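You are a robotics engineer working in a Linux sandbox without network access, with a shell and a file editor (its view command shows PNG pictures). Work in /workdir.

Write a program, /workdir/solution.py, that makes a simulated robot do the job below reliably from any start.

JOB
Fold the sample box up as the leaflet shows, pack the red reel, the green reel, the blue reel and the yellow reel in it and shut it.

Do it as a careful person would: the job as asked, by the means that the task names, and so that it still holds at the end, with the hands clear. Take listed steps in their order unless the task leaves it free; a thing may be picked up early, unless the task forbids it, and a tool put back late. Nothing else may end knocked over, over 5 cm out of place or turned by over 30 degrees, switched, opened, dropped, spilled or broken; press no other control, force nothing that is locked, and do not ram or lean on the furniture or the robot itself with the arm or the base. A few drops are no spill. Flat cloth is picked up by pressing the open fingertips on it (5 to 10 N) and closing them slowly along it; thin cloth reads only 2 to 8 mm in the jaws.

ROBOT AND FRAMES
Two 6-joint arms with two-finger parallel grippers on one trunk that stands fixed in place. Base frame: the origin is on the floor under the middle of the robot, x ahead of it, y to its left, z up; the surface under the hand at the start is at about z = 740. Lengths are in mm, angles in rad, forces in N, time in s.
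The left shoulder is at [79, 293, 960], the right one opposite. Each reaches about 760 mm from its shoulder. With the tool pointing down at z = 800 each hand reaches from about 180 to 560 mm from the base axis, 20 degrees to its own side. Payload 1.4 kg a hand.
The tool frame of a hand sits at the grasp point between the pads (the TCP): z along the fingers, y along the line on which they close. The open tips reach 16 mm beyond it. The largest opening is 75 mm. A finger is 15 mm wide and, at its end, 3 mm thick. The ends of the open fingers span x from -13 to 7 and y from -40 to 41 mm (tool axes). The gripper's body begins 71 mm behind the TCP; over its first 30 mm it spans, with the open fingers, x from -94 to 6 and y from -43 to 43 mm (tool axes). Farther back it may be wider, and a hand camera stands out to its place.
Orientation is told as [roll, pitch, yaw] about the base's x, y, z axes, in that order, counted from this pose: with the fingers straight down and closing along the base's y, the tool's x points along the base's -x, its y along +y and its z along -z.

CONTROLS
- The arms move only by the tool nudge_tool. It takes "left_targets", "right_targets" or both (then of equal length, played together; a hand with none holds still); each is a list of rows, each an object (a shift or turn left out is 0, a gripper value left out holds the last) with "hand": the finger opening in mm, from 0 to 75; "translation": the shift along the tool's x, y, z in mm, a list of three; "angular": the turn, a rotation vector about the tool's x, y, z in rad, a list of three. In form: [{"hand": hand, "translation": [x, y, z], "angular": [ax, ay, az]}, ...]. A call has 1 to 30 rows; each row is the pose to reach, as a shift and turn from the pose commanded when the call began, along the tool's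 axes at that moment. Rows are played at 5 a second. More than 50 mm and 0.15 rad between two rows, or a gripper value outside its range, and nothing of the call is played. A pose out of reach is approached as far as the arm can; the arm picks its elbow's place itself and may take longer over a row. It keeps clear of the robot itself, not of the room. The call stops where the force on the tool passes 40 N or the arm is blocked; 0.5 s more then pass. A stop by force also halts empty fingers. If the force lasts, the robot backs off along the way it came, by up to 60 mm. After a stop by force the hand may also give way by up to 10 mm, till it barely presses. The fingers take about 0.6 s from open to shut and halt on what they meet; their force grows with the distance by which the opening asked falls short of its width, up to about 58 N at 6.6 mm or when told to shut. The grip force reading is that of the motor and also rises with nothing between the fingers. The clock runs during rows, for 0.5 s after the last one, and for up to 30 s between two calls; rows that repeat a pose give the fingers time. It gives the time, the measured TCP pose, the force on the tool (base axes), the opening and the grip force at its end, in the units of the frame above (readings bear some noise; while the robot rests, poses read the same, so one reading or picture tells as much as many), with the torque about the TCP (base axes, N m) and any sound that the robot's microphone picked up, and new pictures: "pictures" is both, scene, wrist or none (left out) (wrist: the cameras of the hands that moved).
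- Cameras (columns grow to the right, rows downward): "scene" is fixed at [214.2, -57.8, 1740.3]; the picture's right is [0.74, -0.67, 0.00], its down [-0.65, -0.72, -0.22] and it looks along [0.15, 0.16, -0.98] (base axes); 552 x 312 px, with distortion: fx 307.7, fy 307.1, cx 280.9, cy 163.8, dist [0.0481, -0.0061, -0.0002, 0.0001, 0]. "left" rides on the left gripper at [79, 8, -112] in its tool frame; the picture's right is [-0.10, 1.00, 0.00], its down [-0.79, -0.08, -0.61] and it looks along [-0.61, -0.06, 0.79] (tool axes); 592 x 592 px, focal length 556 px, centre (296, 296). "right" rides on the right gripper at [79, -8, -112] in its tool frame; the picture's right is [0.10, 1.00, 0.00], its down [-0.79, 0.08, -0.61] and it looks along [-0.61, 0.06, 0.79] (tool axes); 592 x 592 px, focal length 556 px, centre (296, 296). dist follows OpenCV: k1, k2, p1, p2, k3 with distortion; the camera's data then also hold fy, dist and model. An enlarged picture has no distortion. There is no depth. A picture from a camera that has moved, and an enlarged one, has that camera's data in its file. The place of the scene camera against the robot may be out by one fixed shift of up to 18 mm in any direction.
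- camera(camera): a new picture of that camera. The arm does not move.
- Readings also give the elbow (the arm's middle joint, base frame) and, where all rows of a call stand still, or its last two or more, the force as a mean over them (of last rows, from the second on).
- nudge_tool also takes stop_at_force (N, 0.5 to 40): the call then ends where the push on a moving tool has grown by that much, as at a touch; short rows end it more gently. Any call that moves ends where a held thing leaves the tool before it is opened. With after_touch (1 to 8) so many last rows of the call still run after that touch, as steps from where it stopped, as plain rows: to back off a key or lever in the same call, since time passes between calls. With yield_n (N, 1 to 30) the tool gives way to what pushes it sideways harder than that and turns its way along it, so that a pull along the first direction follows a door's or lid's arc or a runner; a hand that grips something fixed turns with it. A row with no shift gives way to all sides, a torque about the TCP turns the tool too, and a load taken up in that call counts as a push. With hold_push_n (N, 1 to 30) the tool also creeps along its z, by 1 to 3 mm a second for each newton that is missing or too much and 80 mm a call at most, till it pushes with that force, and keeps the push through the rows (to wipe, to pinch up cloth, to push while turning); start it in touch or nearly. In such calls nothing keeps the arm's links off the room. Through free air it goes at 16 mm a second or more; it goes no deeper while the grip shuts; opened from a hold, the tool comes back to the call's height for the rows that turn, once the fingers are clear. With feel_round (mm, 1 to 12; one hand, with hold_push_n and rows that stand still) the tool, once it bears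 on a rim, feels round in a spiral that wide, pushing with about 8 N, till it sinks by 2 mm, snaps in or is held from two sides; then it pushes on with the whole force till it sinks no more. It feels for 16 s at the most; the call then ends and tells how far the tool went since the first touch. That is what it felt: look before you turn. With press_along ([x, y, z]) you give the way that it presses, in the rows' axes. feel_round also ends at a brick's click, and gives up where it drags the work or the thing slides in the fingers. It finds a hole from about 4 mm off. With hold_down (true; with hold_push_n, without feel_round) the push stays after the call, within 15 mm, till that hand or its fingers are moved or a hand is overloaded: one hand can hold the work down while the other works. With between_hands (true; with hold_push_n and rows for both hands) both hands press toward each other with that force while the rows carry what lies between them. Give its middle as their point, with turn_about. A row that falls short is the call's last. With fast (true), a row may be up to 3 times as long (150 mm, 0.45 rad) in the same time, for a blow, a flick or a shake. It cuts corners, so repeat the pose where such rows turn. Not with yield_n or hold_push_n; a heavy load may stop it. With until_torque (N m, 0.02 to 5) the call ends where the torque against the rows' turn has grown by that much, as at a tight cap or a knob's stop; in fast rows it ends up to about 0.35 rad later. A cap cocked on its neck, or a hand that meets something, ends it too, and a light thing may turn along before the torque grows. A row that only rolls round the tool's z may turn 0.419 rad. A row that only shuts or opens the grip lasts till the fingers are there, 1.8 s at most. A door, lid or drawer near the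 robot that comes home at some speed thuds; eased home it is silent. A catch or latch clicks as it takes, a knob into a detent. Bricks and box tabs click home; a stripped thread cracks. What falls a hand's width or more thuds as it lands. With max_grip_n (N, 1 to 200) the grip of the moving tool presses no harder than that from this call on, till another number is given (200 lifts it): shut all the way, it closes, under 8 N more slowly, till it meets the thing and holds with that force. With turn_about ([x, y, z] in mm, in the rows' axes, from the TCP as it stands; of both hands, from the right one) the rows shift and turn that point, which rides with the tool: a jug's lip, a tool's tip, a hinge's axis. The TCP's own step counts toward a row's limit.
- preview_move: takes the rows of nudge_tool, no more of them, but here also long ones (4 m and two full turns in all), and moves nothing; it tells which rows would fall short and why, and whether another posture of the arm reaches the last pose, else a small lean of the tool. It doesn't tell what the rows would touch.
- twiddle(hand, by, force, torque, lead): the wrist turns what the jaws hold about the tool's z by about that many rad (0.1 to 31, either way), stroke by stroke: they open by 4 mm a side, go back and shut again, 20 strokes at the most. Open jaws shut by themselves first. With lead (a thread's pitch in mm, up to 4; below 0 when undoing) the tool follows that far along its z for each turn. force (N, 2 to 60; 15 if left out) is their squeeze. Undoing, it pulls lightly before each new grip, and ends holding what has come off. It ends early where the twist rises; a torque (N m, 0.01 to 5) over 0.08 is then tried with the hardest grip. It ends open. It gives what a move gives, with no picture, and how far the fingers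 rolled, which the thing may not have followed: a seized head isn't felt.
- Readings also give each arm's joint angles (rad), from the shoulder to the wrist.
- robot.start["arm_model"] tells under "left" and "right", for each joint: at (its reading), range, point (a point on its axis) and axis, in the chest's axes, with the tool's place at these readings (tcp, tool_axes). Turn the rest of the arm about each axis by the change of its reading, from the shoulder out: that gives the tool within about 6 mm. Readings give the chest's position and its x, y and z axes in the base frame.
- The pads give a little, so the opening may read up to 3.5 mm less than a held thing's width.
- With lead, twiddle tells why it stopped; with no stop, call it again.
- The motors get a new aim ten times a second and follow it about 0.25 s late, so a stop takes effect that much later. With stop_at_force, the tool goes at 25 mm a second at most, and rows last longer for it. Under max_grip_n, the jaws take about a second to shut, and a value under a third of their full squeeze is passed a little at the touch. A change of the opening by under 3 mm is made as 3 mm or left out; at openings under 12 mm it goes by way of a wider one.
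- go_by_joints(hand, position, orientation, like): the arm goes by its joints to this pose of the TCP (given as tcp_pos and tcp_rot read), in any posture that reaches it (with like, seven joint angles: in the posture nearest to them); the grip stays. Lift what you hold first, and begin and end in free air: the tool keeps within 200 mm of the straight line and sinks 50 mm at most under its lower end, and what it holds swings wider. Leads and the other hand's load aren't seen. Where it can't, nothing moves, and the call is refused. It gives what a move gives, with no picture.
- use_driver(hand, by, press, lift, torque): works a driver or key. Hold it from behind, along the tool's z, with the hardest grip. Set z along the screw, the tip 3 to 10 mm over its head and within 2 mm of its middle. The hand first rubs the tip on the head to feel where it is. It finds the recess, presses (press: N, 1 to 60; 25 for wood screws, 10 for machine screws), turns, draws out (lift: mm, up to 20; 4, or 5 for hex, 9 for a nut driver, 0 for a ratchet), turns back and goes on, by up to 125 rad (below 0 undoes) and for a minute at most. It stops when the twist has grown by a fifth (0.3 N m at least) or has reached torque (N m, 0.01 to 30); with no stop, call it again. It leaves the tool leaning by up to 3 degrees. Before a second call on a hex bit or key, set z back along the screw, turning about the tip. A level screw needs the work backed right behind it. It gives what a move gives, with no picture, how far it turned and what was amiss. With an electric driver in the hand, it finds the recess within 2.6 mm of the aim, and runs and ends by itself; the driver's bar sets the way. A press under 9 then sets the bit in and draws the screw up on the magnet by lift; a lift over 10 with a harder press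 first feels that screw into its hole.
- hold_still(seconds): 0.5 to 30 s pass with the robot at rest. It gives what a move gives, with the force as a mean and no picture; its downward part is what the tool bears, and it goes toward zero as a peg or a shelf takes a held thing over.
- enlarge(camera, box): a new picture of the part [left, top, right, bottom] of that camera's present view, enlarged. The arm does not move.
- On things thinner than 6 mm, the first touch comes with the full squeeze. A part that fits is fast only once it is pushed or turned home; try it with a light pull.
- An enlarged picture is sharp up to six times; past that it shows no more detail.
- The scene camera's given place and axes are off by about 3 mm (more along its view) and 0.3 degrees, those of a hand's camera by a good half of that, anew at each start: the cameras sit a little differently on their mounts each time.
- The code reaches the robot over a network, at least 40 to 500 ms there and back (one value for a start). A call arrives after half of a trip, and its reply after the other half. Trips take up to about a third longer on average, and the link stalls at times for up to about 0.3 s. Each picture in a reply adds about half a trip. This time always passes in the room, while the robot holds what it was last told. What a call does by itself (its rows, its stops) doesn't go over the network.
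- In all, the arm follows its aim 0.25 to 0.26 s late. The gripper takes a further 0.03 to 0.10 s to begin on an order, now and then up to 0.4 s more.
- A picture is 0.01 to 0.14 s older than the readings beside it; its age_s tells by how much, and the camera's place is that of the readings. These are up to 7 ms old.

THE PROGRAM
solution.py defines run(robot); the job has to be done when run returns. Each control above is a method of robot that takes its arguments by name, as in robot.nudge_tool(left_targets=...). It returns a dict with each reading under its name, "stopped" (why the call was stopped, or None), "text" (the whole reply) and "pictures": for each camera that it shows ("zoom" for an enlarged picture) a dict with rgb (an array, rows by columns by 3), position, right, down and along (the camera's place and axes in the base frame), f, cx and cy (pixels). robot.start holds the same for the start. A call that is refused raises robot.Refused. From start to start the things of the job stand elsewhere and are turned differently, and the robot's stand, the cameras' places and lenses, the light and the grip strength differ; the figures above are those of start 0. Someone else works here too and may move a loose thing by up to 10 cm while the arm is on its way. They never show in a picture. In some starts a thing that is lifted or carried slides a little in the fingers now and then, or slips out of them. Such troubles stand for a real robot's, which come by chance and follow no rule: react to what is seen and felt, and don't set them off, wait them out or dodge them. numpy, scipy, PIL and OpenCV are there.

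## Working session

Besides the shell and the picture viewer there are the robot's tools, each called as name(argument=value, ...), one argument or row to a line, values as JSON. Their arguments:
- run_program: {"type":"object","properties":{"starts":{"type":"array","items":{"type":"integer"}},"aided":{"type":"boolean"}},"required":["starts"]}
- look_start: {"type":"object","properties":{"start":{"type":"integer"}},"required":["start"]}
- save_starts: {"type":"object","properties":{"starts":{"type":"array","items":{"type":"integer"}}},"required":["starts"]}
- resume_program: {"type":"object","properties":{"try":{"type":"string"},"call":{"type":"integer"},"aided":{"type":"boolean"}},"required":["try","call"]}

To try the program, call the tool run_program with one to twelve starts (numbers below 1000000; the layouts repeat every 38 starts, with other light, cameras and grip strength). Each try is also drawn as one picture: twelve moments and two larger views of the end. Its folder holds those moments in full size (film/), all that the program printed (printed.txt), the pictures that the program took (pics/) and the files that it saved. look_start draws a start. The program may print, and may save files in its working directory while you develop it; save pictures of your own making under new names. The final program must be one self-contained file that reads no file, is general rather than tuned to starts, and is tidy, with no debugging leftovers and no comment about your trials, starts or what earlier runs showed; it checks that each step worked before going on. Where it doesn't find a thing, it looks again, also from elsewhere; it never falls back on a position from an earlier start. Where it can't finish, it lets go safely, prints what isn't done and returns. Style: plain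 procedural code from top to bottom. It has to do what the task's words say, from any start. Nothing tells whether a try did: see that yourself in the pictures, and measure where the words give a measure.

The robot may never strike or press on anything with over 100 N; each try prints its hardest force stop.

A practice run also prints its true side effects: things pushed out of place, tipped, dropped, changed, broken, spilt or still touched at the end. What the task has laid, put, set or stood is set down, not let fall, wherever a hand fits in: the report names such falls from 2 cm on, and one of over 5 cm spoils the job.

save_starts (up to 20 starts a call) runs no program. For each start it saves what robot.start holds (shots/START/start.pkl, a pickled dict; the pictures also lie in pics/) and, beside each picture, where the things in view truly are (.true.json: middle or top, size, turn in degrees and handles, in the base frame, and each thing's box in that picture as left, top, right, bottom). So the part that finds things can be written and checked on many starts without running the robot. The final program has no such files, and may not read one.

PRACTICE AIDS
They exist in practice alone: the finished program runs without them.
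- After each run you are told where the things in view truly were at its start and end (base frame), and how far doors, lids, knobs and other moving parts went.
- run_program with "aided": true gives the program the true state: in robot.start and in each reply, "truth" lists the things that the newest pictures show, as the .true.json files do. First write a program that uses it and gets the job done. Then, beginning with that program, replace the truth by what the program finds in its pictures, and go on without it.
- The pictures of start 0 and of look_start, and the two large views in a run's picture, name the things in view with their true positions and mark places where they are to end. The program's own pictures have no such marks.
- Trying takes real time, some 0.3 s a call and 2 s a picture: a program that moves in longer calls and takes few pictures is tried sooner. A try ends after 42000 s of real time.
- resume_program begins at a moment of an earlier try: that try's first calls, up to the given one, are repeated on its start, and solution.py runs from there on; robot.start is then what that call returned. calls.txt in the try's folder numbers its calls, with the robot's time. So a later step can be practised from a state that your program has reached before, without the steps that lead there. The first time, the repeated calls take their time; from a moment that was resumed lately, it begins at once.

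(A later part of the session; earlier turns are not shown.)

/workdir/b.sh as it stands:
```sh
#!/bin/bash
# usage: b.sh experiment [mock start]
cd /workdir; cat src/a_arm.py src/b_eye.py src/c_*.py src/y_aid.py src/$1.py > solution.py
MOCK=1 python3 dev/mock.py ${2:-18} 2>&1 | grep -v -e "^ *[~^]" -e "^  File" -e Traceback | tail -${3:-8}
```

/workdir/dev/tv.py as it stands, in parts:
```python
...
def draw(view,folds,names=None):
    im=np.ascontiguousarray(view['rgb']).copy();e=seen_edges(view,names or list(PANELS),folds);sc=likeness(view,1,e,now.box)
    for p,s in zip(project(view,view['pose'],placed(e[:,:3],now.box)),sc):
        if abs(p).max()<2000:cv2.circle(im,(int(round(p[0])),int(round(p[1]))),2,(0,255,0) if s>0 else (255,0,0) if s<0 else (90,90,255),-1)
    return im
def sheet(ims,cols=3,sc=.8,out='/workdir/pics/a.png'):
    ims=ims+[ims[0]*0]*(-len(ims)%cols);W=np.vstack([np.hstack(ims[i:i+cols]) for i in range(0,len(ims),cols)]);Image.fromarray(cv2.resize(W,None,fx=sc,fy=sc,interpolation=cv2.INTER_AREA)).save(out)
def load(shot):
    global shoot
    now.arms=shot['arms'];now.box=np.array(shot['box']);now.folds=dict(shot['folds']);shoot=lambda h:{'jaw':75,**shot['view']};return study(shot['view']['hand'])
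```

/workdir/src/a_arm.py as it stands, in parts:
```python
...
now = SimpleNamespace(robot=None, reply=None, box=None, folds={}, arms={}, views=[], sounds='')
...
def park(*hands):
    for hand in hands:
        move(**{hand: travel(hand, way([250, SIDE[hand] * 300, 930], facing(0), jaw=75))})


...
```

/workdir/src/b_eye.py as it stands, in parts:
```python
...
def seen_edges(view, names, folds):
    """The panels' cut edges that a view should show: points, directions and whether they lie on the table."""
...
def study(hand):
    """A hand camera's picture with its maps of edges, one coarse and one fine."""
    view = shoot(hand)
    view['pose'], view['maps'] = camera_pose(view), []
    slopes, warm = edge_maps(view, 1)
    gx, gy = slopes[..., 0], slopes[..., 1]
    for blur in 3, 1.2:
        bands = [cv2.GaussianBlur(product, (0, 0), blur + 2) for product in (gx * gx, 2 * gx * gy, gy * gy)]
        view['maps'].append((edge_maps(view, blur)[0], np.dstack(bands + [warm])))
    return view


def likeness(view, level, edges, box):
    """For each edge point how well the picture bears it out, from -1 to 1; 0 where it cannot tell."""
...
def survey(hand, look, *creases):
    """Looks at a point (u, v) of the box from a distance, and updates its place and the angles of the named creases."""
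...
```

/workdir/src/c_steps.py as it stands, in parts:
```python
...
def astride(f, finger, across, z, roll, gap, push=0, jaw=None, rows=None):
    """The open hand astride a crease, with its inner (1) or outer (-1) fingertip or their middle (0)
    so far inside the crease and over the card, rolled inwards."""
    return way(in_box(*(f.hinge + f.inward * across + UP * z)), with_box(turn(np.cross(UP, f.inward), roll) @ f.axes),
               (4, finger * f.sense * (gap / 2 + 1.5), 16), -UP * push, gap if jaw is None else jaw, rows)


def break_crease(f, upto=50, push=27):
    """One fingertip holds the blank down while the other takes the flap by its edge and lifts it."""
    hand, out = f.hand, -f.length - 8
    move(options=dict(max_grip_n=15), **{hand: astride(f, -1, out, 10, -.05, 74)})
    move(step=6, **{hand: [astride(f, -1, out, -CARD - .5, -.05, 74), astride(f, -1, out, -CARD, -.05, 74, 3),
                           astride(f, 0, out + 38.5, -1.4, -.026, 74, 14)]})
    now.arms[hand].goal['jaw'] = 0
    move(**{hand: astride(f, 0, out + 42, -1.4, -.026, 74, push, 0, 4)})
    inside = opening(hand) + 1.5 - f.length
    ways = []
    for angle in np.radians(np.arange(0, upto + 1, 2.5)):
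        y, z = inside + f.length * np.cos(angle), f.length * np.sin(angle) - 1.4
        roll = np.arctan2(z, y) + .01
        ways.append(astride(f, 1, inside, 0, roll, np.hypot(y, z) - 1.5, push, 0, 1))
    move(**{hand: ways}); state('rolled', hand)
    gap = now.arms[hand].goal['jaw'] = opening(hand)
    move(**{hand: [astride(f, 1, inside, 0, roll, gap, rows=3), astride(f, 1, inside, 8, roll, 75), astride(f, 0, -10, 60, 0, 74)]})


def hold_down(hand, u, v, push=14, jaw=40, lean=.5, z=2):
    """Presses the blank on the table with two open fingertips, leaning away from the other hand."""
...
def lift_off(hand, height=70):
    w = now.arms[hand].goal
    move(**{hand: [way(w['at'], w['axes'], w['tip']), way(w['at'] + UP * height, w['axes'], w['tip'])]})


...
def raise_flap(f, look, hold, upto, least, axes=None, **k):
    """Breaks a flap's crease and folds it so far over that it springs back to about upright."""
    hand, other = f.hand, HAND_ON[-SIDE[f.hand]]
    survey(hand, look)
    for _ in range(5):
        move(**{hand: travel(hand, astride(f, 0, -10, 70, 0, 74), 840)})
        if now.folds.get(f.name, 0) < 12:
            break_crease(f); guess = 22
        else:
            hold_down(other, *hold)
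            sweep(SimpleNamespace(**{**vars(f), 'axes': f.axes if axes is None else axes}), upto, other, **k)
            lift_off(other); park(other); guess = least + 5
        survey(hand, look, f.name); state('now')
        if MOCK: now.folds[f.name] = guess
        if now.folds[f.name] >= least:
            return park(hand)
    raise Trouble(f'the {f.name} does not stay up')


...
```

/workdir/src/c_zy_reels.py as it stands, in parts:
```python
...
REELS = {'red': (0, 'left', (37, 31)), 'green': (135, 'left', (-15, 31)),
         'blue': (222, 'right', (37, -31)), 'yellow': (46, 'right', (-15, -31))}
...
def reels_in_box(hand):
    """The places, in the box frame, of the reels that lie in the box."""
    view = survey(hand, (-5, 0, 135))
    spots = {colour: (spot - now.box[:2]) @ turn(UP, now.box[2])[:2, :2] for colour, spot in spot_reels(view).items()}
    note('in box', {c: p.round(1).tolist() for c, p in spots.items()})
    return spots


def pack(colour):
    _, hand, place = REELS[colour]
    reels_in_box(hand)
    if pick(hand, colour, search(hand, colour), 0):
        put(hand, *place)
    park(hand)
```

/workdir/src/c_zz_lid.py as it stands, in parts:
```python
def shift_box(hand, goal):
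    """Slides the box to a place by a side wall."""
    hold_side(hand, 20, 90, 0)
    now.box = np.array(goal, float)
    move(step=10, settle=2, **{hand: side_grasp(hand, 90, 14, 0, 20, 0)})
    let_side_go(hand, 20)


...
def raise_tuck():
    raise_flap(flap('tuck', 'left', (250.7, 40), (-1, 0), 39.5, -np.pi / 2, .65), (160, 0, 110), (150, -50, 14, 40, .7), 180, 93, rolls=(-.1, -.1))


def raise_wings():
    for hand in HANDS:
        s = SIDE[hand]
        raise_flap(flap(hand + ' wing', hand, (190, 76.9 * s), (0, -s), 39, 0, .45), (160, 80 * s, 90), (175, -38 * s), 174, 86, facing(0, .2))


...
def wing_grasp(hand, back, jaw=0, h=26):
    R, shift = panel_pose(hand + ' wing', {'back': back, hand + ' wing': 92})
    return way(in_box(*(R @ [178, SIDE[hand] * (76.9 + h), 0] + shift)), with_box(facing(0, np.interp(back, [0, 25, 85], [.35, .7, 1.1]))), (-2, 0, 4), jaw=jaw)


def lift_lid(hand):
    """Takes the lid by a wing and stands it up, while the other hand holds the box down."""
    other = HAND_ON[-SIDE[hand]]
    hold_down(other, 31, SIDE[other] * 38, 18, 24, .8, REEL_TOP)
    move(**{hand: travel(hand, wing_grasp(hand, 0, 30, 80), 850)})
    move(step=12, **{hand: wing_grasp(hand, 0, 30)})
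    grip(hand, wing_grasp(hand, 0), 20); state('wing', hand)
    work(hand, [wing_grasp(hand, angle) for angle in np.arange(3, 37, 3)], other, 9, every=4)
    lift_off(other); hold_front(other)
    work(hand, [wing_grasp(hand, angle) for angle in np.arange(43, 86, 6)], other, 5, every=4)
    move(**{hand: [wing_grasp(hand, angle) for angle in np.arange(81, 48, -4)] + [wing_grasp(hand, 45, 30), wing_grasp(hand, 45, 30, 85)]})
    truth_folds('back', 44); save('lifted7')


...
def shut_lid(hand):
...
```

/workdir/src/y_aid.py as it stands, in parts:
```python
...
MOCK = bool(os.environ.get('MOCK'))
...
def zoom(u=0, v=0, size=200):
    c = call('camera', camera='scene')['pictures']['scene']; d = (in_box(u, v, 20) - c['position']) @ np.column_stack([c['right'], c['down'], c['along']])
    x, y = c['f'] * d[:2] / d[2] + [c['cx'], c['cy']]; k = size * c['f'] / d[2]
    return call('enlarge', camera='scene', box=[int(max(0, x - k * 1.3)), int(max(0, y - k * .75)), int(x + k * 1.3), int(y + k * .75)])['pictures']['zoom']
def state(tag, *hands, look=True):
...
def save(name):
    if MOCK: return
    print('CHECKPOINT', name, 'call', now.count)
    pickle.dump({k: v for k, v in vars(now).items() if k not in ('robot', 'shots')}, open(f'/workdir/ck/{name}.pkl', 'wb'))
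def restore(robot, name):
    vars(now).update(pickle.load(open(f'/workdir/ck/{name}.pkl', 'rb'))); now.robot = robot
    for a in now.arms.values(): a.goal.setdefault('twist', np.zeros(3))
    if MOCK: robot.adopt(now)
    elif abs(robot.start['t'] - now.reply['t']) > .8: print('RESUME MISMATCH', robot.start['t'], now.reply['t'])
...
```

```bash
cd /workdir; for r in 077 078 079 080 081 082; do echo "=== $r"; d=$(ls -d runs/${r}_*); awk '/^def run\(robot\)/{p=1} p' $d/solution.py | cut -c1-230; done; grep -h -o '{"name": "sample box \(lid\|inner wall\|wall top\|lid flap\|tuck[a-z ]*\)"[^}]*}' runs/083_start7/pics/*.json shots/*/pics/*.true.json | sort | uniq | awk '!s[$4 $5]++' | head; cat runs/081_start7/printed.txt | cut -c1-200 | tail -40
```

```text
=== 077
def run(robot):
    restore(robot, 'home7'); hand='left'; s=1
    def pinch(angle, roll=.12, clear=0, up=0, push=0, shut=False):
        a = np.radians(angle)
        u, z = -66 + 35 * np.cos(a) + 1.5 * np.sin(a), 51.5 - 35 * np.sin(a) + 1.5 * np.cos(a)
        jaw = (u + 73.5) * np.cos(roll) + (50 - z) * np.sin(roll) + clear
        axes = with_box(turn(Y, roll) @ facing(-s * np.pi / 2, .55))
        return way(in_box(u, s * 42, z + up), axes, (6, s * jaw / 2, 16), -UP * push, 0 if shut else jaw)
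    move(**{hand: [pinch(90, roll, up=-(roll - .12) * 12, push=7, shut=True) for roll in (.16, .2, .24, .28, .32, .32)]}); tab('rolled', hand)
    move(**{hand: [pinch(90, .12, shut=True), pinch(90, 0, 25), pinch(90, 0, 25, 70)]})
    now.folds.update(front=90, top=81, inner=98, **{'left side': 90, 'right side': 90})
    look_at_lid(hand); state('seen')
    press_top(hand); shift_box(hand, (268, 0, 0)); state('slid'); save('lock7')
    raise_lid_flaps(); zoom(100); save('flaps7')
=== 078
def run(robot):
    restore(robot, 'lock7')
    raise_lid_flaps(); zoom(100); save('flaps7')
=== 079
def run(robot):
    restore(robot, 'flaps7')
    for hand in HANDS:
        s = SIDE[hand]
        for u, v, z, h, l in (-40, 0, 130, 0, -.1), (-20, 40, 100, 0, -.2), (90, 0, 120, 0, 0), (130, 50, 90, 0, 0), (170, 70, 70, 0, .1), (20, 80, 110, -1.5, 0), (180, 80, 100, -1.5, .1):
            move(settle=2, **{hand: travel(hand, way(in_box(u, s * v, z), with_box(facing(s * h, l)), jaw=75), 850)}); shoot(hand)
        park(hand)
    state('end')
=== 080
def run(robot):
    global EVERY; EVERY = 4
    restore(robot, 'tuck7'); now.folds.update({'right front ear': 90, 'left front ear': 90, 'inner': 92})
    raise_wings(); zoom(100); save('flaps7')
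=== 081
def run(robot):
    global EVERY; EVERY = 9
    restore(robot, 'tuck7'); now.folds.update({'right front ear': 90, 'left front ear': 90, 'inner': 92})
    raise_wings(); zoom(100); save('flaps7')
=== 082
def run(robot):
    restore(robot, 'flaps7')
    shift_box('left', (345, 0, 0)); park('left')
    for colour in REELS: pack(colour)
    reels_in_box('left'); park('left'); save('packed7')
{"name": "sample box inner wall", "centre": [157.0, -52.0, 741.0], "handles": [[141.0, -49.0, 741.0]], "moves": "turns", "axis": [0.16, 0.99, 0.0], "pivot": [180.0, -56.0, 741.0], "now": 0.0, "shut_open": [90.0, 0.0], "box": [204, 196, 245, 242]}
{"name": "sample box wall top", "centre": [183.0, -56.0, 741.0], "moves": "turns", "axis": [0.16, 0.99, 0.0], "pivot": [187.0, -57.0, 741.0], "now": -0.0, "shut_open": [90.0, 0.0], "box": [213, 195, 247, 240]}
rolled #332 l e[-6,0,-5] F[-1,2,28] o65.4 g11 | 266,2,742 y1 t0 lw=12 
rolled #334 l e[-7,1,-5] F[-1,4,27] o64.6 g8 | 266,2,742 y1 t0 lw=20 
rolled #336 l e[-6,-22,-13] F[3,-7,24] o0.0 g41 | 266,5,742 y2 t0 lw=5 
  . fit 42 42 [271.86   2.45   1.18]
  . left wing 2 13.0
now #340 | 266,4,742 y1 t0  
down #344 l e[-3,-1,-2] F[-1,3,15] o74.5 g0 | 266,4,742 y1 t0  
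gripped #346 l e[-6,2,-5] F[-1,3,28] o65.7 g17 | 266,6,742 y2 t0  
rolled #348 l e[-5,0,-4] F[-1,3,27] o65.4 g15 | 266,6,742 y2 t0 lw=12 
rolled #350 l e[-6,1,-5] F[-1,2,28] o65.0 g12 | 266,6,742 y2 t0 lw=18 
rolled #352 l e[-7,0,-5] F[-2,2,27] o64.2 g7 | 266,6,742 y2 t0 lw=26 
rolled #354 l e[-7,3,-1] F[-2,2,29] o54.3 g10 | 266,6,742 y2 t0 lw=55 
  . fit 40 42 [272.95   1.21   1.62]
  . left wing 31 13.8
now #358 | 266,4,742 y1 t0 lw=26 
w [190.  94.  24.] [-0.1 -4.   0.7] #369 l e[-1,5,-1] F[-1,5,-2] o31.2 g2 | 266,4,742 y1 t0 lw=56 
w [190.  88.  27.] [-0.  -4.5  0.6] #371 l e[0,0,3] F[-1,5,-1] o31.2 g2 | 266,4,742 y1 t0 lw=72 
w [190.  62.  25.] [ 1.5 -2.5 -1.1] #381 l e[7,-1,2] F[4,0,0] o31.2 g1 | 266,4,742 y1 t0 lw=113 
w [190.  49.   6.] [-2.6 -1.2 -3.1] #391 l e[5,-5,3] F[3,1,4] o30.8 g0 | 266,4,742 y1 t0 lw=162 
  . fit 39 41 [273.22   2.11   1.05]
  . left wing 96 18.6
now #397 | 266,4,742 y1 t0 lw=93 
  . fit 85 93 [272.09   2.21   0.75]
down #404 r e[-2,-1,-1] F[-2,-3,13] o74.9 g0 | 266,4,742 y1 t0  
gripped #406 r e[-5,-2,-4] F[0,-1,26] o63.8 g14 | 266,3,742 y1 t0  
rolled #408 r e[-5,1,-4] F[-1,-2,26] o63.8 g13 | 266,3,742 y1 t0 rw=7 
rolled #410 r e[-5,0,-5] F[-1,-2,26] o63.5 g11 | 266,3,742 y1 t0 rw=13 
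rolled #412 r e[-6,0,-5] F[-2,-2,27] o62.7 g8 | 266,3,742 y1 t0 rw=20 
rolled #414 r e[-5,-1,0] F[0,1,29] o55.5 g9 | 266,3,742 y1 t0 rw=50 
  . fit 42 42 [271.8    0.97   0.49]
  . right wing 24 14.4
now #418 | 266,3,742 y1 t0 rw=22 
w [190. -90.  26.] [-0.3  3.5  2.5] #431 r e[0,0,2] F[-3,-5,-2] o32.7 g2 | 266,3,742 y1 t0 rw=70 
w [190. -88.  27.] [-0.1  3.5  2. ] #433 r e[-1,2,2] F[1,-4,-2] o32.7 g2 | 266,3,742 y1 t0 rw=76 
w [190. -62.  25.] [ 1.9  3.1 -1.5] #443 r e[-1,4,2] F[3,-1,2] o32.7 g1 | 266,3,742 y1 t0 rw=121 
w [190. -49.   6.] [ 0.6  0.4 -3.8] #453 r e[7,4,4] F[-5,-1,4] o32.3 g0 | 266,3,742 y1 t0 rw=164 
  . fit 41 43 [272.94   0.45   0.55]
  . right wing 95 18.5
now #459 | 266,3,742 y1 t0 rw=94 
CHECKPOINT flaps7 call 462
```

View /workdir/runs/083_start7/film.png

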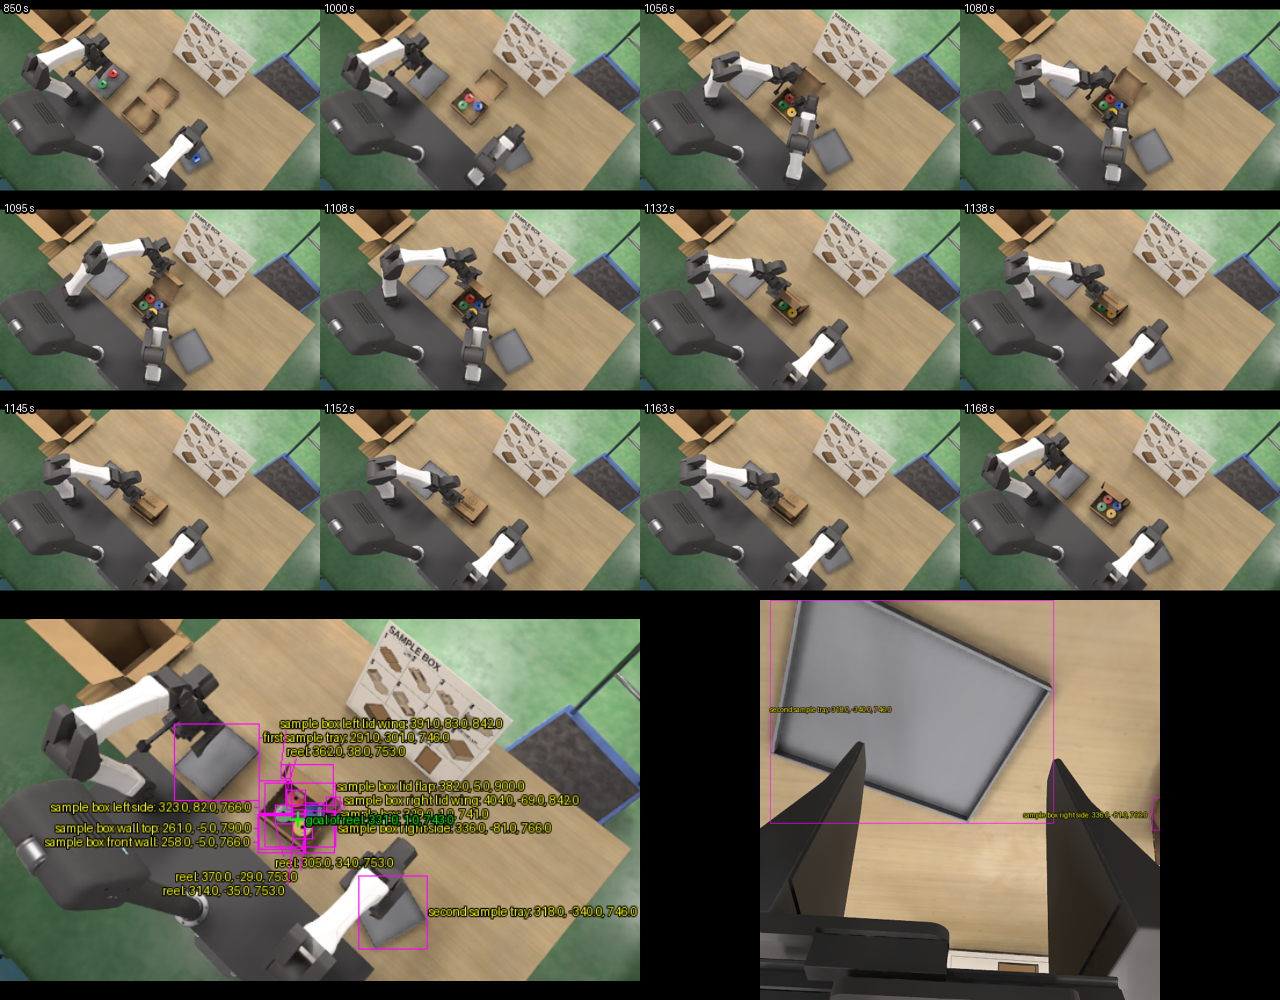

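```bash
cd /workdir; sed -i 's/(150, -50, 14, 40, .7), 180, 93, rolls/(150, -50, 14, 40, .7), 157, 78, rolls/; s/(175, -38 \* s), 174, 86, facing/(175, -38 * s), 140, 62, facing/' src/c_zz_lid.py
cat > src/e5.py <<'E'
def run(robot):
    restore(robot, 'lock7'); now.folds.update({'right front ear': 90, 'left front ear': 90, 'inner': 92, 'top': 87})
    raise_tuck(); save('tuck7'); raise_wings(); save('flaps7')
    shift_box('left', (345, 0, 0)); park('left')
    for colour in REELS: pack(colour)
    reels_in_box('left'); park('left'); save('packed7')
    lift_lid('left'); shut_lid('left'); park('left'); zoom(); state('end')
E
./b.sh e5 7 10
```

```text
   ARMS 56 9 [[449.0, 91.0, 825.0], [439.0, -36.0, 813.0]] ([(3, -84, 65, -62), (3, -84, 65, -62)], [498.0, 23.0, 913.0])
   ARMS 98 10 [[444.0, 38.0, 842.0], [451.0, -86.0, 825.0]] ([(3, -76, 39, -45), (3, -84, 65, -62)], [480.0, -4.0, 917.0])
mock ok 277 calls
```

resume_program(
  try="077_start7",
  call=273,
  aided=true,
)

```text
start 7: the program crashed; ended at 1005 s after 221 calls; force stops 0; side effects: sample box front is still touched; sample box inner is still touched; picture: runs/084_start7/film.png
truly, at the start (base frame, mm): sample box middle [306.0, -21.0, 741.0], turned -90.0 degrees; reel middle [336.0, 304.0, 754.0], turned 93.0 degrees; sample box inside top [307.0, -21.0, 743.0], turned -90.0 degrees; reel middle [246.0, 299.0, 754.0], turned 93.0 degrees; reel middle [303.0, -382.0, 754.0], turned -19.0 degrees; reel middle [332.0, -297.0, 754.0], turned -19.0 degrees; sample box left side middle [305.0, 85.0, 741.0], turned to -0.0 degrees (shut 90.0, open 0.0); sample box right back ear middle [401.0, -126.0, 741.0], turned to 0.0 degrees (shut 90.0, open 0.0); sample box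 right side middle [306.0, -126.0, 741.0], turned to -0.0 degrees (shut 90.0, open 0.0); sample box left back ear middle [400.0, 85.0, 741.0], turned to 0.0 degrees (shut 90.0, open 0.0); sample box left front ear middle [207.0, 84.0, 741.0], turned to -0.0 degrees (shut 90.0, open 0.0); sample box back wall middle [401.0, -20.0, 741.0], turned to -0.0 degrees (shut 90.0, open 0.0); sample box right lid wing middle [495.0, -115.0, 741.0], turned to 0.0 degrees (shut 90.0, open 0.0); sample box right front ear middle [209.0, -127.0, 741.0], turned to -0.0 degrees (shut 90.0, open 0.0); sample box front wall middle [210.0, -21.0, 741.0], turned to -0.0 degrees (shut 90.0, open 0.0); second sample tray middle [318.0, -340.0, 746.0], turned -19.0 degrees
truly, at the end (base frame, mm): sample box middle [346.0, 5.0, 741.0], turned -90.0 degrees; reel middle [384.0, 38.0, 753.0], turned 92.0 degrees; sample box inside top [347.0, 5.0, 743.0], turned -90.0 degrees; reel middle [327.0, 38.0, 753.0], turned -175.0 degrees; reel middle [389.0, -28.0, 753.0], turned 37.0 degrees; reel middle [335.0, -28.0, 753.0], turned -18.0 degrees; sample box right front ear middle [278.0, -48.0, 766.0], turned to 89.6 degrees (shut 90.0, open 0.0); sample box wall top middle [277.0, 5.0, 790.0], turned to 87.3 degrees (shut 90.0, open 0.0); sample box inner wall middle [280.0, 5.0, 766.0], turned to 93.3 degrees (shut 90.0, open 0.0); sample box front wall middle [274.0, 5.0, 766.0], turned to 89.5 degrees (shut 90.0, open 0.0); sample box right side middle [346.0, -77.0, 766.0], turned to 89.7 degrees (shut 90.0, open 0.0); sample box left front ear middle [277.0, 57.0, 766.0], turned to 89.6 degrees (shut 90.0, open 0.0); sample box left back ear middle [413.0, 60.0, 766.0], turned to 90.5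 degrees (shut 90.0, open 0.0); sample box right back ear middle [416.0, -49.0, 766.0], turned to 85.5 degrees (shut 90.0, open 0.0); sample box left side middle [345.0, 87.0, 766.0], turned to 89.4 degrees (shut 90.0, open 0.0); sample box back wall middle [441.0, 6.0, 742.0], turned to 0.0 degrees (shut 90.0, open 0.0)
truly, parts that move: sample box left side turns from 90 (shut) to 0 (open) degrees: -0 at the start, -0 to 89.5 on the way, 89.4 at the end; sample box right back ear turns from 90 (shut) to 0 (open) degrees: 0 at the start, 0 to 94.6 on the way, 85.5 at the end; sample box right side turns from 90 (shut) to 0 (open) degrees: -0 at the start, -0 to 89.8 on the way, 89.7 at the end; sample box left back ear turns from 90 (shut) to 0 (open) degrees: 0 at the start, 0 to 94.8 on the way, 90.5 at the end; sample box left front ear turns from 90 (shut) to 0 (open) degrees: -0 at the start, -0 to 89.6 on the way, 89.6 at the end; sample box back wall turns from 90 (shut) to 0 (open) degrees: -0 at the start, -0.7 to 0.1 on the way, 0 at the end; sample box right lid wing turns from 90 (shut) to 0 (open) degrees: 0 at the start, 0 to 134.4 on the way, 75.6 at the end; sample box right front ear turns from 90 (shut) to 0 (open) degrees: -0 at the start, -0 to 89.6 on the way, 89.6 at the end
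  . reels {'blue': [303.5, -386.9], 'yellow': [335.7, -302.0]}
  . reels {'blue': [304.5, -387.2], 'yellow': [333.0, -303.9]}
grip #432 r e[-4,2,-5] F[0,1,1] o52.8 g21 | 343,4,741 y0 t0  
put #436 r e[-4,-3,-3] F[-1,-1,0] o52.4 g22 | 343,4,741 y0 t0  
  . fit 152 153 [349.77   2.26   0.32]
  . reels {'blue': [387.2, -31.3], 'green': [331.0, 35.3], 'red': [387.5, 34.9]}
  . in box {'blue': [37.2, -33.8], 'green': [-18.6, 33.2], 'red': [37.9, 32.4]}
  . reels {'yellow': [336.0, -301.5]}
  . reels {'yellow': [335.0, -300.7]}
grip #447 r e[-5,-2,-3] F[-1,0,2] o52.8 g22 | 343,4,741 y0 t0 rbe=91 
put #451 r e[-3,-2,-1] F[-4,-2,2] o52.8 g21 | 343,4,741 y0 t0 rbe=86 
  . fit 150 153 [352.77   0.5   -0.08]
  . reels {'yellow': [337.5, -31.9], 'blue': [391.0, -32.3], 'green': [330.6, 34.0], 'red': [387.3, 33.4]}
  . in box {'yellow': [-15.2, -32.4], 'blue': [38.3, -32.7], 'green': [-22.2, 33.4], 'red': [34.5, 33.0]}
CHECKPOINT packed7 call 456
wing #462 l e[2,6,5] F[-2,2,3] o0.0 g14 | 344,4,741 y0 t0 inner=92 lw=55 
w [170.  76.  49.] [-0.2  0.   0.8] #467 l e[-1,1,0] F[5,-2,-1] o0.0 g14 | 344,4,741 y0 t0  
w [158.  76.  68.] [-0.2  0.   0.9] #472 l e[1,0,2] F[4,-3,-2] o0.0 g14 | 344,4,741 y0 t0  
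w [142.  76.  85.] [-0.3 -0.   0.7] #477 l e[1,0,0] F[4,-2,-1] o0.0 g14 | 344,4,741 y0 t0  
w [100.  76. 107.] [-0.3  0.   0.6] #487 l e[1,0,1] F[4,-2,-1] o0.0 g15 | 346,5,741 y0 t0  
w [ 55.  76. 110.] [ 0.6 -0.2 -0.4] #492 l e[0,-1,0] F[2,0,-1] o0.0 g14 | 346,5,741 y0 t0  
now #494 | 346,5,741 y0 t0  
CHECKPOINT lifted7 call 494
Traceback (most recent call last):
  File "solution.py", line 1273, in run
    lift_lid('left'); shut_lid('left'); park('left'); zoom(); state('end')
                      ~~~~~~~~^^^^^^^^
  File "solution.py", line 1134, in shut_lid
    move(step=15, **{hand: travel(hand, behind_lid(hand, start, 14, 55), 930) + [behind_lid(hand, start, 14), behind_lid(hand, start)]}); state('behind', hand)
    ~~~~^^^^^^^^^^^^^^^^^^^^^^^^^^^^^^^^^^^^^^^^^^^^^^^^^^^^^^^^^^^^^^^^^^^^^^^^^^^^^^^^^^^^^^^^^^^^^^^^^^^^^^^^^^^^^^^^^^^^^^^^^^^^^^^^
  File "solution.py", line 204, in move
    raise Trouble(f'the {hand} hand cannot reach {min(plan, key=lambda row: row.room).goal["at"].round()}')
<run_path>.Trouble: the left hand cannot reach [618.  45. 781.]
```

```bash
cd /workdir; grep -n -E "^now|tuck|wing" runs/084_start7/printed.txt | cut -c1-150 | head -24; python3 - <<'E'
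import re
s=open('src/c_zz_lid.py').read()
s=s.replace("{'back': back, hand + ' wing': 92})","{'back': back, hand + ' wing': now.folds[hand + ' wing'] + 5})")
s=s.replace("wing_grasp(hand, 0, 30, 80)","wing_grasp(hand, 0, 40, 80)").replace("wing_grasp(hand, 0, 30)","wing_grasp(hand, 0, 40)")
open('src/c_zz_lid.py','w').write(s)
E
cat > src/e5.py <<'E'
def run(robot):
    restore(robot, 'packed7')
    lift_lid('left'); shut_lid('left'); park('left'); zoom(); state('end')
E
./b.sh e5 7 10
```

```text
2:rolled #281 l e[10,2,0] F[4,-2,20] o53.6 g7 | 265,0,742 y1 t0 tuck=48 
4:  . tuck 125 -1.5
6:  . tuck 125 -0.4
8:  . tuck 125 5.2
9:now #289 | 260,0,742 y1 t0 tuck=22 
10:CHECKPOINT tuck7 call 290
14:  . left wing 28 9.5
15:now #302 | 261,2,742 y1 t0 lw=22 
19:  . left wing 76 16.8
20:now #335 | 261,2,742 y1 t0 lw=75 
24:  . right wing 27 10.5
25:now #348 | 261,0,742 y1 t0 rw=23 
29:  . right wing 75 17.4
30:now #381 | 261,0,742 y1 t0 rw=76 
66:wing #462 l e[2,6,5] F[-2,2,3] o0.0 g14 | 344,4,741 y0 t0 inner=92 lw=55 
72:now #494 | 346,5,741 y0 t0  
mock ok 86 calls
```

```bash
cd /workdir; head -12 runs/084_start7/printed.txt | cut -c1-150; cat dev/tv.py; cat mont.py
```

```text
  . fit 135 140 [271.82  -1.79   0.37]
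rolled #281 l e[10,2,0] F[4,-2,20] o53.6 g7 | 265,0,742 y1 t0 tuck=48 
  . fit 80 80 [265.79  -1.72   0.79]
  . tuck 125 -1.5
  . fit 155 157 [265.83  -2.01   0.82]
  . tuck 125 -0.4
  . fit 80 85 [266.71  -2.54   0.84]
  . tuck 125 5.2
now #289 | 260,0,742 y1 t0 tuck=22 
CHECKPOINT tuck7 call 290
  . fit 58 91 [266.81  -2.04   0.94]
rolled #298 l e[-7,4,-1] F[-2,2,28] o55.1 g9 | 260,2,742 y1 t0 lw=49 
import sys,pickle,time
src=''.join(open(f'/workdir/src/{n}.py').read() for n in ('a_arm','b_eye'))
exec(src)
from PIL import Image
np.set_printoptions(precision=1,suppress=True,linewidth=190)
def note(*a): print('  .',*a,end=' ')
def draw(view,folds,names=None):
    im=np.ascontiguousarray(view['rgb']).copy();e=seen_edges(view,names or list(PANELS),folds);sc=likeness(view,1,e,now.box)
    for p,s in zip(project(view,view['pose'],placed(e[:,:3],now.box)),sc):
        if abs(p).max()<2000:cv2.circle(im,(int(round(p[0])),int(round(p[1]))),2,(0,255,0) if s>0 else (255,0,0) if s<0 else (90,90,255),-1)
    return im
def sheet(ims,cols=3,sc=.8,out='/workdir/pics/a.png'):
    ims=ims+[ims[0]*0]*(-len(ims)%cols);W=np.vstack([np.hstack(ims[i:i+cols]) for i in range(0,len(ims),cols)]);Image.fromarray(cv2.resize(W,None,fx=sc,fy=sc,interpolation=cv2.INTER_AREA)).save(out)
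def load(shot):
    global shoot
    now.arms=shot['arms'];now.box=np.array(shot['box']);now.folds=dict(shot['folds']);shoot=lambda h:{'jaw':75,**shot['view']};return study(shot['view']['hand'])
import sys
from PIL import Image, ImageDraw
# usage: mont.py out cols scale files...
out=sys.argv[1];cols=int(sys.argv[2]);sc=float(sys.argv[3]);fs=sys.argv[4:]
ims=[Image.open(f).convert('RGB') for f in fs]
w=max(i.size[0] for i in ims);h=max(i.size[1] for i in ims)
rows=(len(ims)+cols-1)//cols
W=Image.new('RGB',(w*cols,h*rows))
for k,(i,f) in enumerate(zip(ims,fs)):
    d=ImageDraw.Draw(i);d.rectangle([0,0,110,12],fill=(0,0,0));d.text((2,0),f.split('/')[-1],fill=(255,255,0))
    W.paste(i,((k%cols)*w,(k//cols)*h))
W=W.resize((int(W.size[0]*sc),int(W.size[1]*sc)),Image.LANCZOS);W.save(out)
```

```bash
cd /workdir; cat > /tmp/a.py <<'E'
exec(open('/workdir/dev/tv.py').read())
S=pickle.load(open('/workdir/runs/084_start7/views.pkl','rb'))
ims=[]
for k in 0,1,2,3:
    v=load(S[k]); now.box=S[k+1]['box']; ims.append(draw(v,{**now.folds,'tuck':22 if k else 0}))
    print(np.round([likeness(v,1,seen_edges(v,['tuck'],{**now.folds,'tuck':a}),now.box).sum() for a in range(0,126,5)],1))
sheet(ims,2,1)
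E
python3 /tmp/a.py
```

```text
[ 11.4  -0.2  -3.9  -7.3  -8.6  -8.9  -9.   -9.3  -9.6  -9.8 -10.   -9.9  -9.7  -9.7  -9.6  -9.8  -9.7  -7.2  -3.   -3.1  -6.9  -7.1  -6.9  -6.6  -6.3  -2.7]
[-13.7  -8.1  -6.6  -4.6  -2.4  -2.   -3.3  -5.2  -6.7  -7.7  -8.2  -8.2  -7.8  -6.5  -5.   -4.3  -5.5  -7.5  -8.3  -8.1  -7.7  -7.7  -7.2  -7.4  -7.1  -1.5]
[-12.2  -7.2  -6.   -3.9  -2.   -1.4  -2.   -3.1  -4.2  -4.9  -5.3  -5.2  -4.6  -3.7  -3.   -3.2  -4.8  -6.9  -7.7  -7.4  -7.2  -7.1  -7.1  -6.9  -5.9  -0.4]
[-13.6  -6.7  -5.5  -3.7  -1.7  -0.3   0.   -0.2  -0.5  -0.8  -0.9  -0.9  -1.1  -2.   -3.8  -5.7  -6.6  -6.6  -6.2  -6.4  -6.4  -6.9  -6.5  -4.8   0.9   5.2]
```

View /workdir/pics/a.png

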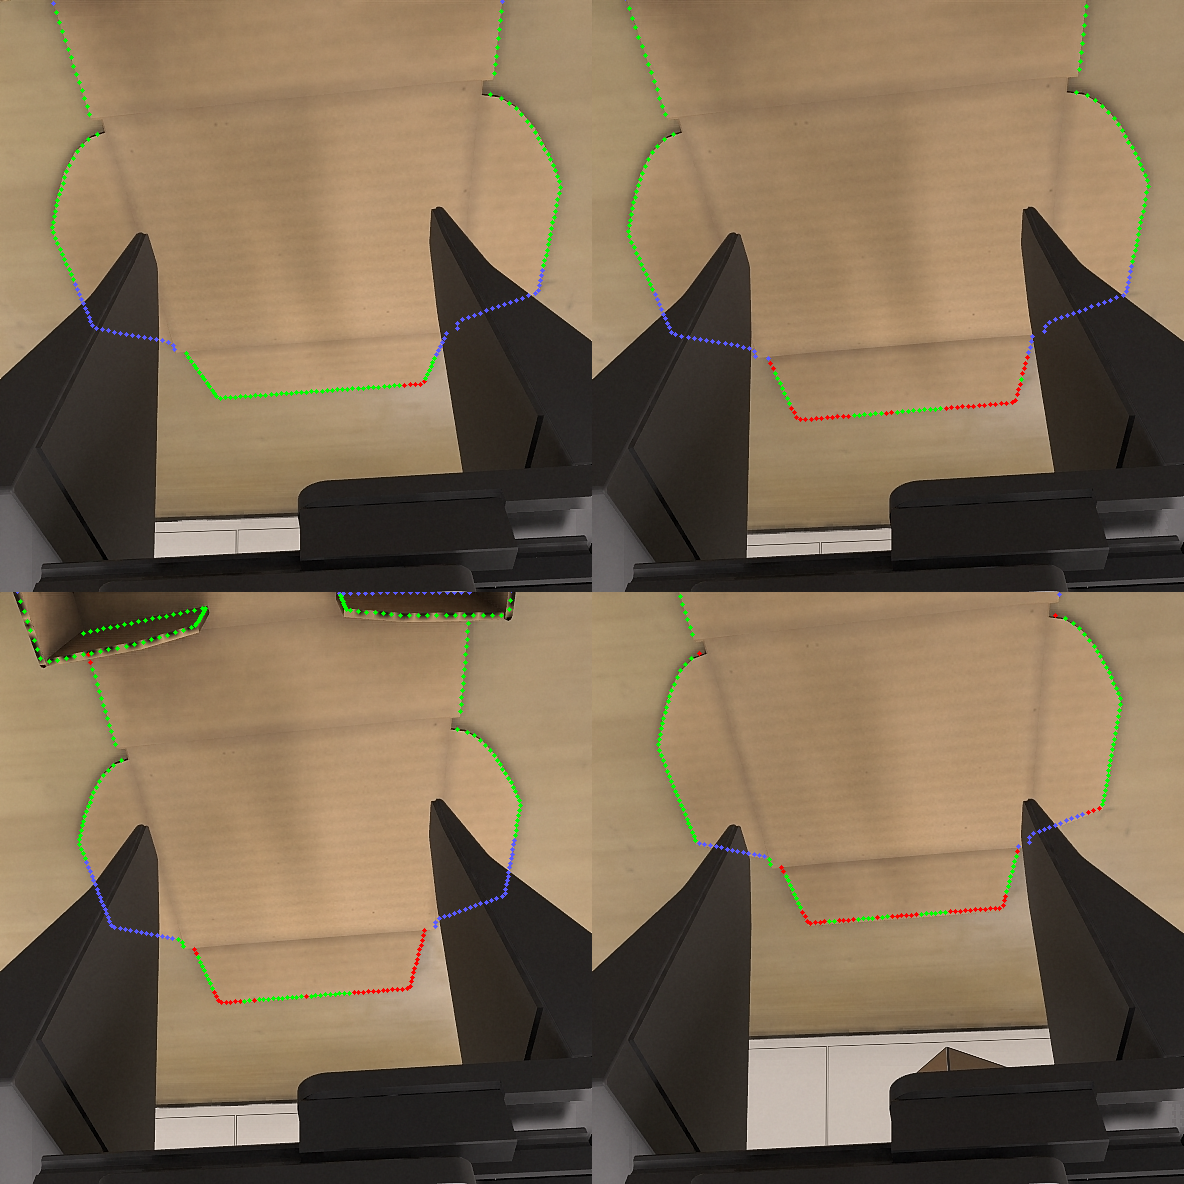

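```bash
cd /workdir; python3 - <<'E'
s=open('src/b_eye.py').read()
s=s.replace("""    gx, gy = slopes[..., 0], slopes[..., 1]
""","""    gx, gy = slopes[..., 0::2], slopes[..., 1::2]
""").replace("cv2.GaussianBlur(product, (0, 0), blur + 2) for","cv2.GaussianBlur(product.sum(2), (0, 0), blur + 2) for")
open('src/b_eye.py','w').write(s)
s=open('src/c_steps.py').read()
s=s.replace("""astride(f, 1, inside, 8, roll, 75), astride(f, 0, -10, 60, 0, 74)]})
""","""astride(f, 1, inside, 8, roll, 75), astride(f, 0, -10, 60, 0, 74)]})
    if gap > f.length:
        now.folds[f.name] = 22
""")
s=s.replace("""            break_crease(f); guess = 22
        else:""","""            break_crease(f)
            survey(hand, look); state('now')
            if MOCK: now.folds[f.name] = 22
        else:""").replace("""            lift_off(other); park(other); guess = least + 5
        survey(hand, look, f.name); state('now')
        if MOCK: now.folds[f.name] = guess
        if now.folds[f.name] >= least:
            return park(hand)
""","""            lift_off(other); park(other)
            survey(hand, look, f.name); state('now')
            if MOCK: now.folds[f.name] = least + 5
            if now.folds[f.name] >= least:
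                return park(hand)
""")
open('src/c_steps.py','w').write(s)
E
python3 /tmp/a.py
cat > src/e5.py <<'E'
def run(robot):
    restore(robot, 'lock7'); now.folds.update({'right front ear': 90, 'left front ear': 90, 'inner': 92, 'top': 87})
    raise_tuck(); save('tuck7'); raise_wings(); save('flaps7')
    shift_box('left', (345, 0, 0)); park('left')
    global note; note = lambda *a: None
    for colour in REELS: pack(colour)
    reels_in_box('left'); park('left'); save('packed7')
    lift_lid('left'); shut_lid('left'); park('left'); zoom(); state('end')
E
./b.sh e5 7 3
```

```text
[11.4  3.8 -0.3 -4.9 -6.4 -6.8 -6.9 -7.3 -7.6 -7.7 -8.  -7.9 -7.7 -7.7 -7.6 -7.7 -7.6 -4.2  0.8  0.2 -5.  -5.4 -5.5 -5.4 -5.  -2. ]
[-13.7  -6.2  -4.5  -0.8   2.9   3.8   2.3  -0.2  -2.5  -4.   -4.7  -4.6  -3.7  -1.8   0.2   1.   -1.2  -5.2  -6.5  -6.2  -6.   -6.1  -5.8  -5.9  -5.6  -0.6]
[-12.2  -5.2  -3.5  -0.2   2.8   3.9   3.5   2.2   0.8  -0.3  -0.7  -0.6   0.2   1.3   2.1   1.6  -1.1  -4.5  -5.7  -5.3  -5.2  -5.1  -5.   -5.1  -4.5   0.3]
[-13.6  -5.   -3.5  -0.9   2.1   4.    4.6   4.5   4.1   3.8   3.7   3.7   3.3   2.   -0.6  -3.4  -4.6  -4.6  -4.4  -4.6  -4.7  -5.1  -4.8  -3.5   1.8   5.5]
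   ARMS 56 9 [[449.0, 91.0, 825.0], [439.0, -36.0, 813.0]] ([(3, -84, 65, -62), (3, -84, 65, -62)], [498.0, 23.0, 913.0])
   ARMS 98 10 [[444.0, 38.0, 842.0], [451.0, -86.0, 825.0]] ([(3, -76, 39, -45), (3, -84, 65, -62)], [480.0, -4.0, 917.0])
mock ok 277 calls
```

resume_program(
  try="077_start7",
  call=273,
  aided=true,
)

```text
start 7: the program ran to its end; ended at 1135 s after 333 calls; force stops 0; side effects: none; picture: runs/085_start7/film.png
truly, at the start (base frame, mm): sample box middle [306.0, -21.0, 741.0], turned -90.0 degrees; reel middle [336.0, 304.0, 754.0], turned 93.0 degrees; sample box inside top [307.0, -21.0, 743.0], turned -90.0 degrees; reel middle [246.0, 299.0, 754.0], turned 93.0 degrees; reel middle [303.0, -382.0, 754.0], turned -19.0 degrees; reel middle [332.0, -297.0, 754.0], turned -19.0 degrees; sample box left side middle [305.0, 85.0, 741.0], turned to -0.0 degrees (shut 90.0, open 0.0); sample box right back ear middle [401.0, -126.0, 741.0], turned to 0.0 degrees (shut 90.0, open 0.0); sample box right side middle [306.0, -126.0, 741.0], turned to -0.0 degrees (shut 90.0, open 0.0); sample box left back ear middle [400.0, 85.0, 741.0], turned to 0.0 degrees (shut 90.0, open 0.0); sample box left front ear middle [207.0, 84.0, 741.0], turned to -0.0 degrees (shut 90.0, open 0.0); sample box back wall middle [401.0, -20.0, 741.0], turned to -0.0 degrees (shut 90.0, open 0.0); sample box right lid wing middle [495.0, -115.0, 741.0], turned to 0.0 degrees (shut 90.0, open 0.0); sample box right front ear middle [209.0, -127.0, 741.0], turned to -0.0 degrees (shut 90.0, open 0.0); sample box front wall middle [210.0, -21.0, 741.0], turned to -0.0 degrees (shut 90.0, open 0.0); second sample tray middle [318.0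, -340.0, 746.0], turned -19.0 degrees
truly, at the end (base frame, mm): sample box middle [349.0, 8.0, 741.0], turned -90.0 degrees; reel middle [387.0, 38.0, 753.0], turned 91.0 degrees; sample box inside top [350.0, 8.0, 743.0], turned -90.0 degrees; reel middle [332.0, 41.0, 753.0], turned -175.0 degrees; reel middle [389.0, -25.0, 753.0], turned 38.0 degrees; reel middle [336.0, -26.0, 753.0], turned -18.0 degrees; first sample tray middle [291.0, 301.0, 746.0], turned 93.0 degrees; second sample tray middle [318.0, -340.0, 746.0], turned -19.0 degrees; sample box left side middle [348.0, 90.0, 766.0], turned to 88.8 degrees (shut 90.0, open 0.0); sample box left front ear middle [280.0, 61.0, 766.0], turned to 89.6 degrees (shut 90.0, open 0.0); sample box right side middle [349.0, -74.0, 766.0], turned to 89.0 degrees (shut 90.0, open 0.0); sample box wall top middle [280.0, 8.0, 790.0], turned to 81.4 degrees (shut 90.0, open 0.0); sample box left back ear middle [417.0, 63.0, 766.0], turned to 89.3 degrees (shut 90.0, open 0.0); sample box front wall middle [277.0, 8.0, 766.0], turned to 89.5 degrees (shut 90.0, open 0.0); sample box inner wall middle [284.0, 8.0, 767.0], turned to 97.6 degrees (shut 90.0, open 0.0); sample box right back ear middle [418.0, -47.0, 766.0], turned to 89.0 degrees (shut 90.0, open 0.0)
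truly, parts that move: sample box left side turns from 90 (shut) to 0 (open) degrees: -0 at the start, -0 to 89.4 on the way, 88.8 at the end; sample box right back ear turns from 90 (shut) to 0 (open) degrees: 0 at the start, 0 to 94.6 on the way, 89 at the end; sample box right side turns from 90 (shut) to 0 (open) degrees: -0 at the start, -0 to 89.8 on the way, 89 at the end; sample box left back ear turns from 90 (shut) to 0 (open) degrees: 0 at the start, 0 to 94.8 on the way, 89.3 at the end; sample box left front ear turns from 90 (shut) to 0 (open) degrees: -0 at the start, -0 to 90 on the way, 89.6 at the end; sample box back wall turns from 90 (shut) to 0 (open) degrees: -0 at the start, -0.2 to 70.7 on the way, 30.5 at the end; sample box right lid wing turns from 90 (shut) to 0 (open) degrees: 0 at the start, 0 to 133.9 on the way, 75.9 at the end; sample box right front ear turns from 90 (shut) to 0 (open) degrees: -0 at the start, -0 to 89.6 on the way, 89.6 at the end
.] [-1.2  0.8  3.7] #502 l e[-1,-1,-4] F[8,-4,-6] o2.7 g23 | 340,4,741 y0 t0 back=15 lid=-5 
w [158.  81.  68.] [-1.6  1.4  5.7] #507 l e[-2,0,-2] F[5,-3,-6] o2.7 g23 | 340,4,741 y0 t0 back=28 
w [143.  81.  85.] [-1.4  1.6  6.8] #512 l e[-2,1,-2] F[6,-4,-8] o2.7 g23 | 340,4,742 y0 t0 back=40 lid=-7 
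w [101.  81. 107.] [-3.  -1.8  2.1] #522 l e[11,4,11] F[8,0,-3] o2.7 g21 | 346,10,748 y2 t4 back=54 inner=98 top=83 
w [ 55.  81. 110.] [-3.4 -3.3 -1.5] #527 l e[3,1,5] F[7,1,0] o2.7 g22 | 346,8,743 y1 t1  
now #529 | 348,7,742 y0 t0 lw=74 lid=4 rbe=89 
CHECKPOINT lifted7 call 529
behind #532 l e[11,1,4] F[9,-1,1] o74.5 g1 | 348,7,741 y0 t0 tuck=94 
w [173.  45. 133.] [-1.   0.1  1. ] #537 l e[-5,3,-2] F[3,-1,0] o74.5 g0 | 348,7,742 y0 t0 tuck=85 
w [140.  45. 149.] [-0.1 -0.2  0.6] #542 l e[0,-2,0] F[6,-2,1] o74.5 g0 | 348,7,742 y0 t0  
w [104.  45. 158.] [-0.1 -0.1  0.5] #547 l e[-1,-1,2] F[6,-1,0] o74.5 g0 | 348,7,742 y0 t0  
w [ 69.  45. 161.] [-0.  -0.2  0.1] #552 l e[0,0,0] F[5,-1,0] o74.5 g0 | 348,7,742 y0 t0 back=30 
w [ 46.  45. 158.] [-0.1 -0.2  0.1] #557 l e[0,0,0] F[5,-1,-1] o74.5 g0 | 348,7,742 y0 t0  
w [ 24.  45. 150.] [-0.1 -0.3  0.1] #562 l e[0,0,1] F[4,-1,-1] o61.2 g0 | 348,7,742 y0 t0  
alone #566 l e[-1,0,0] F[3,-1,-1] o61.2 g0 | 349,8,741 y0 t0  
CHECKPOINT over7 call 566
w [ 17.  45. 146.] [ 0.  -0.4 -0.2] #568 l e[1,0,0] F[4,-1,0] o56.6 g0 | 349,8,741 y0 t0  
w [  7.  45. 140.] [-0.2 -0.4  0.1] #571 l e[-1,-1,0] F[3,-2,0] o49.8 g0 | 349,8,741 y0 t0  
w [ -2.  45. 133.] [-0.2 -0.3  0.2] #574 l e[0,0,1] F[4,-2,1] o45.6 g0 | 349,8,741 y0 t0  
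w [-10.  45. 125.] [-0.1 -0.2  0.1] #577 l e[0,0,1] F[4,-2,0] o45.6 g0 | 349,8,741 y0 t0  
w [-18.  45. 116.] [ 0.  -0.4 -0.4] #580 l e[0,1,0] F[3,-2,0] o45.6 g0 | 349,8,741 y0 t0  
w [-24.  45. 106.] [ 0.  -0.5 -0.6] #583 l e[-1,1,-2] F[2,-2,0] o45.6 g0 | 349,8,741 y0 t0  
w [-29.  45.  96.] [ 0.  -0.6 -0.3] #586 l e[1,-2,1] F[1,2,2] o45.6 g0 | 349,8,741 y0 t0  
w [-34.  45.  85.] [-0.2 -0.1  0.5] #589 l e[0,-1,-1] F[0,1,2] o45.6 g0 | 349,8,741 y0 t0  
w [-37.  45.  74.] [-0.3  0.6  1.7] #592 l e[0,-1,1] F[0,1,4] o45.6 g0 | 349,8,741 y0 t0  
w [-39.  45.  63.] [-0.2  0.1  1. ] #595 l e[0,1,0] F[0,0,1] o45.6 g0 | 349,8,741 y0 t0  
w [-40.  45.  51.] [-0.1 -0.2  0.5] #598 l e[0,1,-1] F[0,1,2] o45.6 g0 | 349,8,741 y0 t0  
pressed #600 l e[-21,24,-24] F[1,0,6] o45.6 g0 | 349,8,741 y0 t0  
CHECKPOINT pressed7 call 600
off #602 l e[1,4,0] F[0,-1,-2] o45.6 g0 | 349,8,741 y0 t0  
end #606 | 349,8,741 y0 t0
```

```bash
cd /workdir; grep -n -E "^now|tuck|wing|^wing" runs/085_start7/printed.txt | cut -c1-150 | head -30; python3 - <<'E'
import pickle
d=pickle.load(open('ck/lifted7.pkl','rb'));print(d['box'],d['folds'])
E
```

```text
2:rolled #281 l e[8,1,-3] F[2,-2,20] o54.3 g7 | 265,1,742 y1 t0 tuck=49 
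4:now #285 | 259,0,742 y1 t0 tuck=22 
5:w [266.  40.  26.] [-2.5 -0.5  3. ] #298 l e[0,0,1] F[1,0,-4] o33.4 g1 | 259,-1,742 y1 t0 tuck=66 
6:w [225.  40.  14.] [-1.3 -0.3 -2.1] #316 l e[1,-4,2] F[5,0,1] o33.4 g1 | 259,-1,742 y1 t0 tuck=147 
8:  . tuck 84 21.7
9:now #322 | 259,0,742 y1 t0 tuck=85 
10:CHECKPOINT tuck7 call 323
14:now #335 | 260,1,742 y1 t0 lw=22 
18:  . left wing 76 18.9
19:now #369 | 260,1,742 y1 t0 lw=74 
23:now #382 | 260,0,742 y1 t0 rw=22 
27:  . right wing 75 17.9
28:now #416 | 260,0,742 y1 t0 rw=76 
39:wing #497 l e[-1,-1,-3] F[-1,0,1] o2.7 g23 | 340,4,741 y0 t0 inner=92 lw=89 
45:now #529 | 348,7,742 y0 t0 lw=74 lid=4 rbe=89 
47:behind #532 l e[11,1,4] F[9,-1,1] o74.5 g1 | 348,7,741 y0 t0 tuck=94 
48:w [173.  45. 133.] [-1.   0.1  1. ] #537 l e[-5,3,-2] F[3,-1,0] o74.5 g0 | 348,7,742 y0 t0 tuck=85 
[ 3.49740279e+02 -3.50776130e-02 -9.32100208e-03] {'left side': 89.3, 'left back ear': 89.3, 'back': 44, 'left front ear': 89.6, 'left wing': 74.1, 'front': 89.6, 'lid': 4.1, 'top': 81.5, 'right side': 89.0, 'right back ear': 89.1, 'inner': 98.9, 'right front ear': 90, 'right wing': 75.0, 'tuck': 84.0}
```

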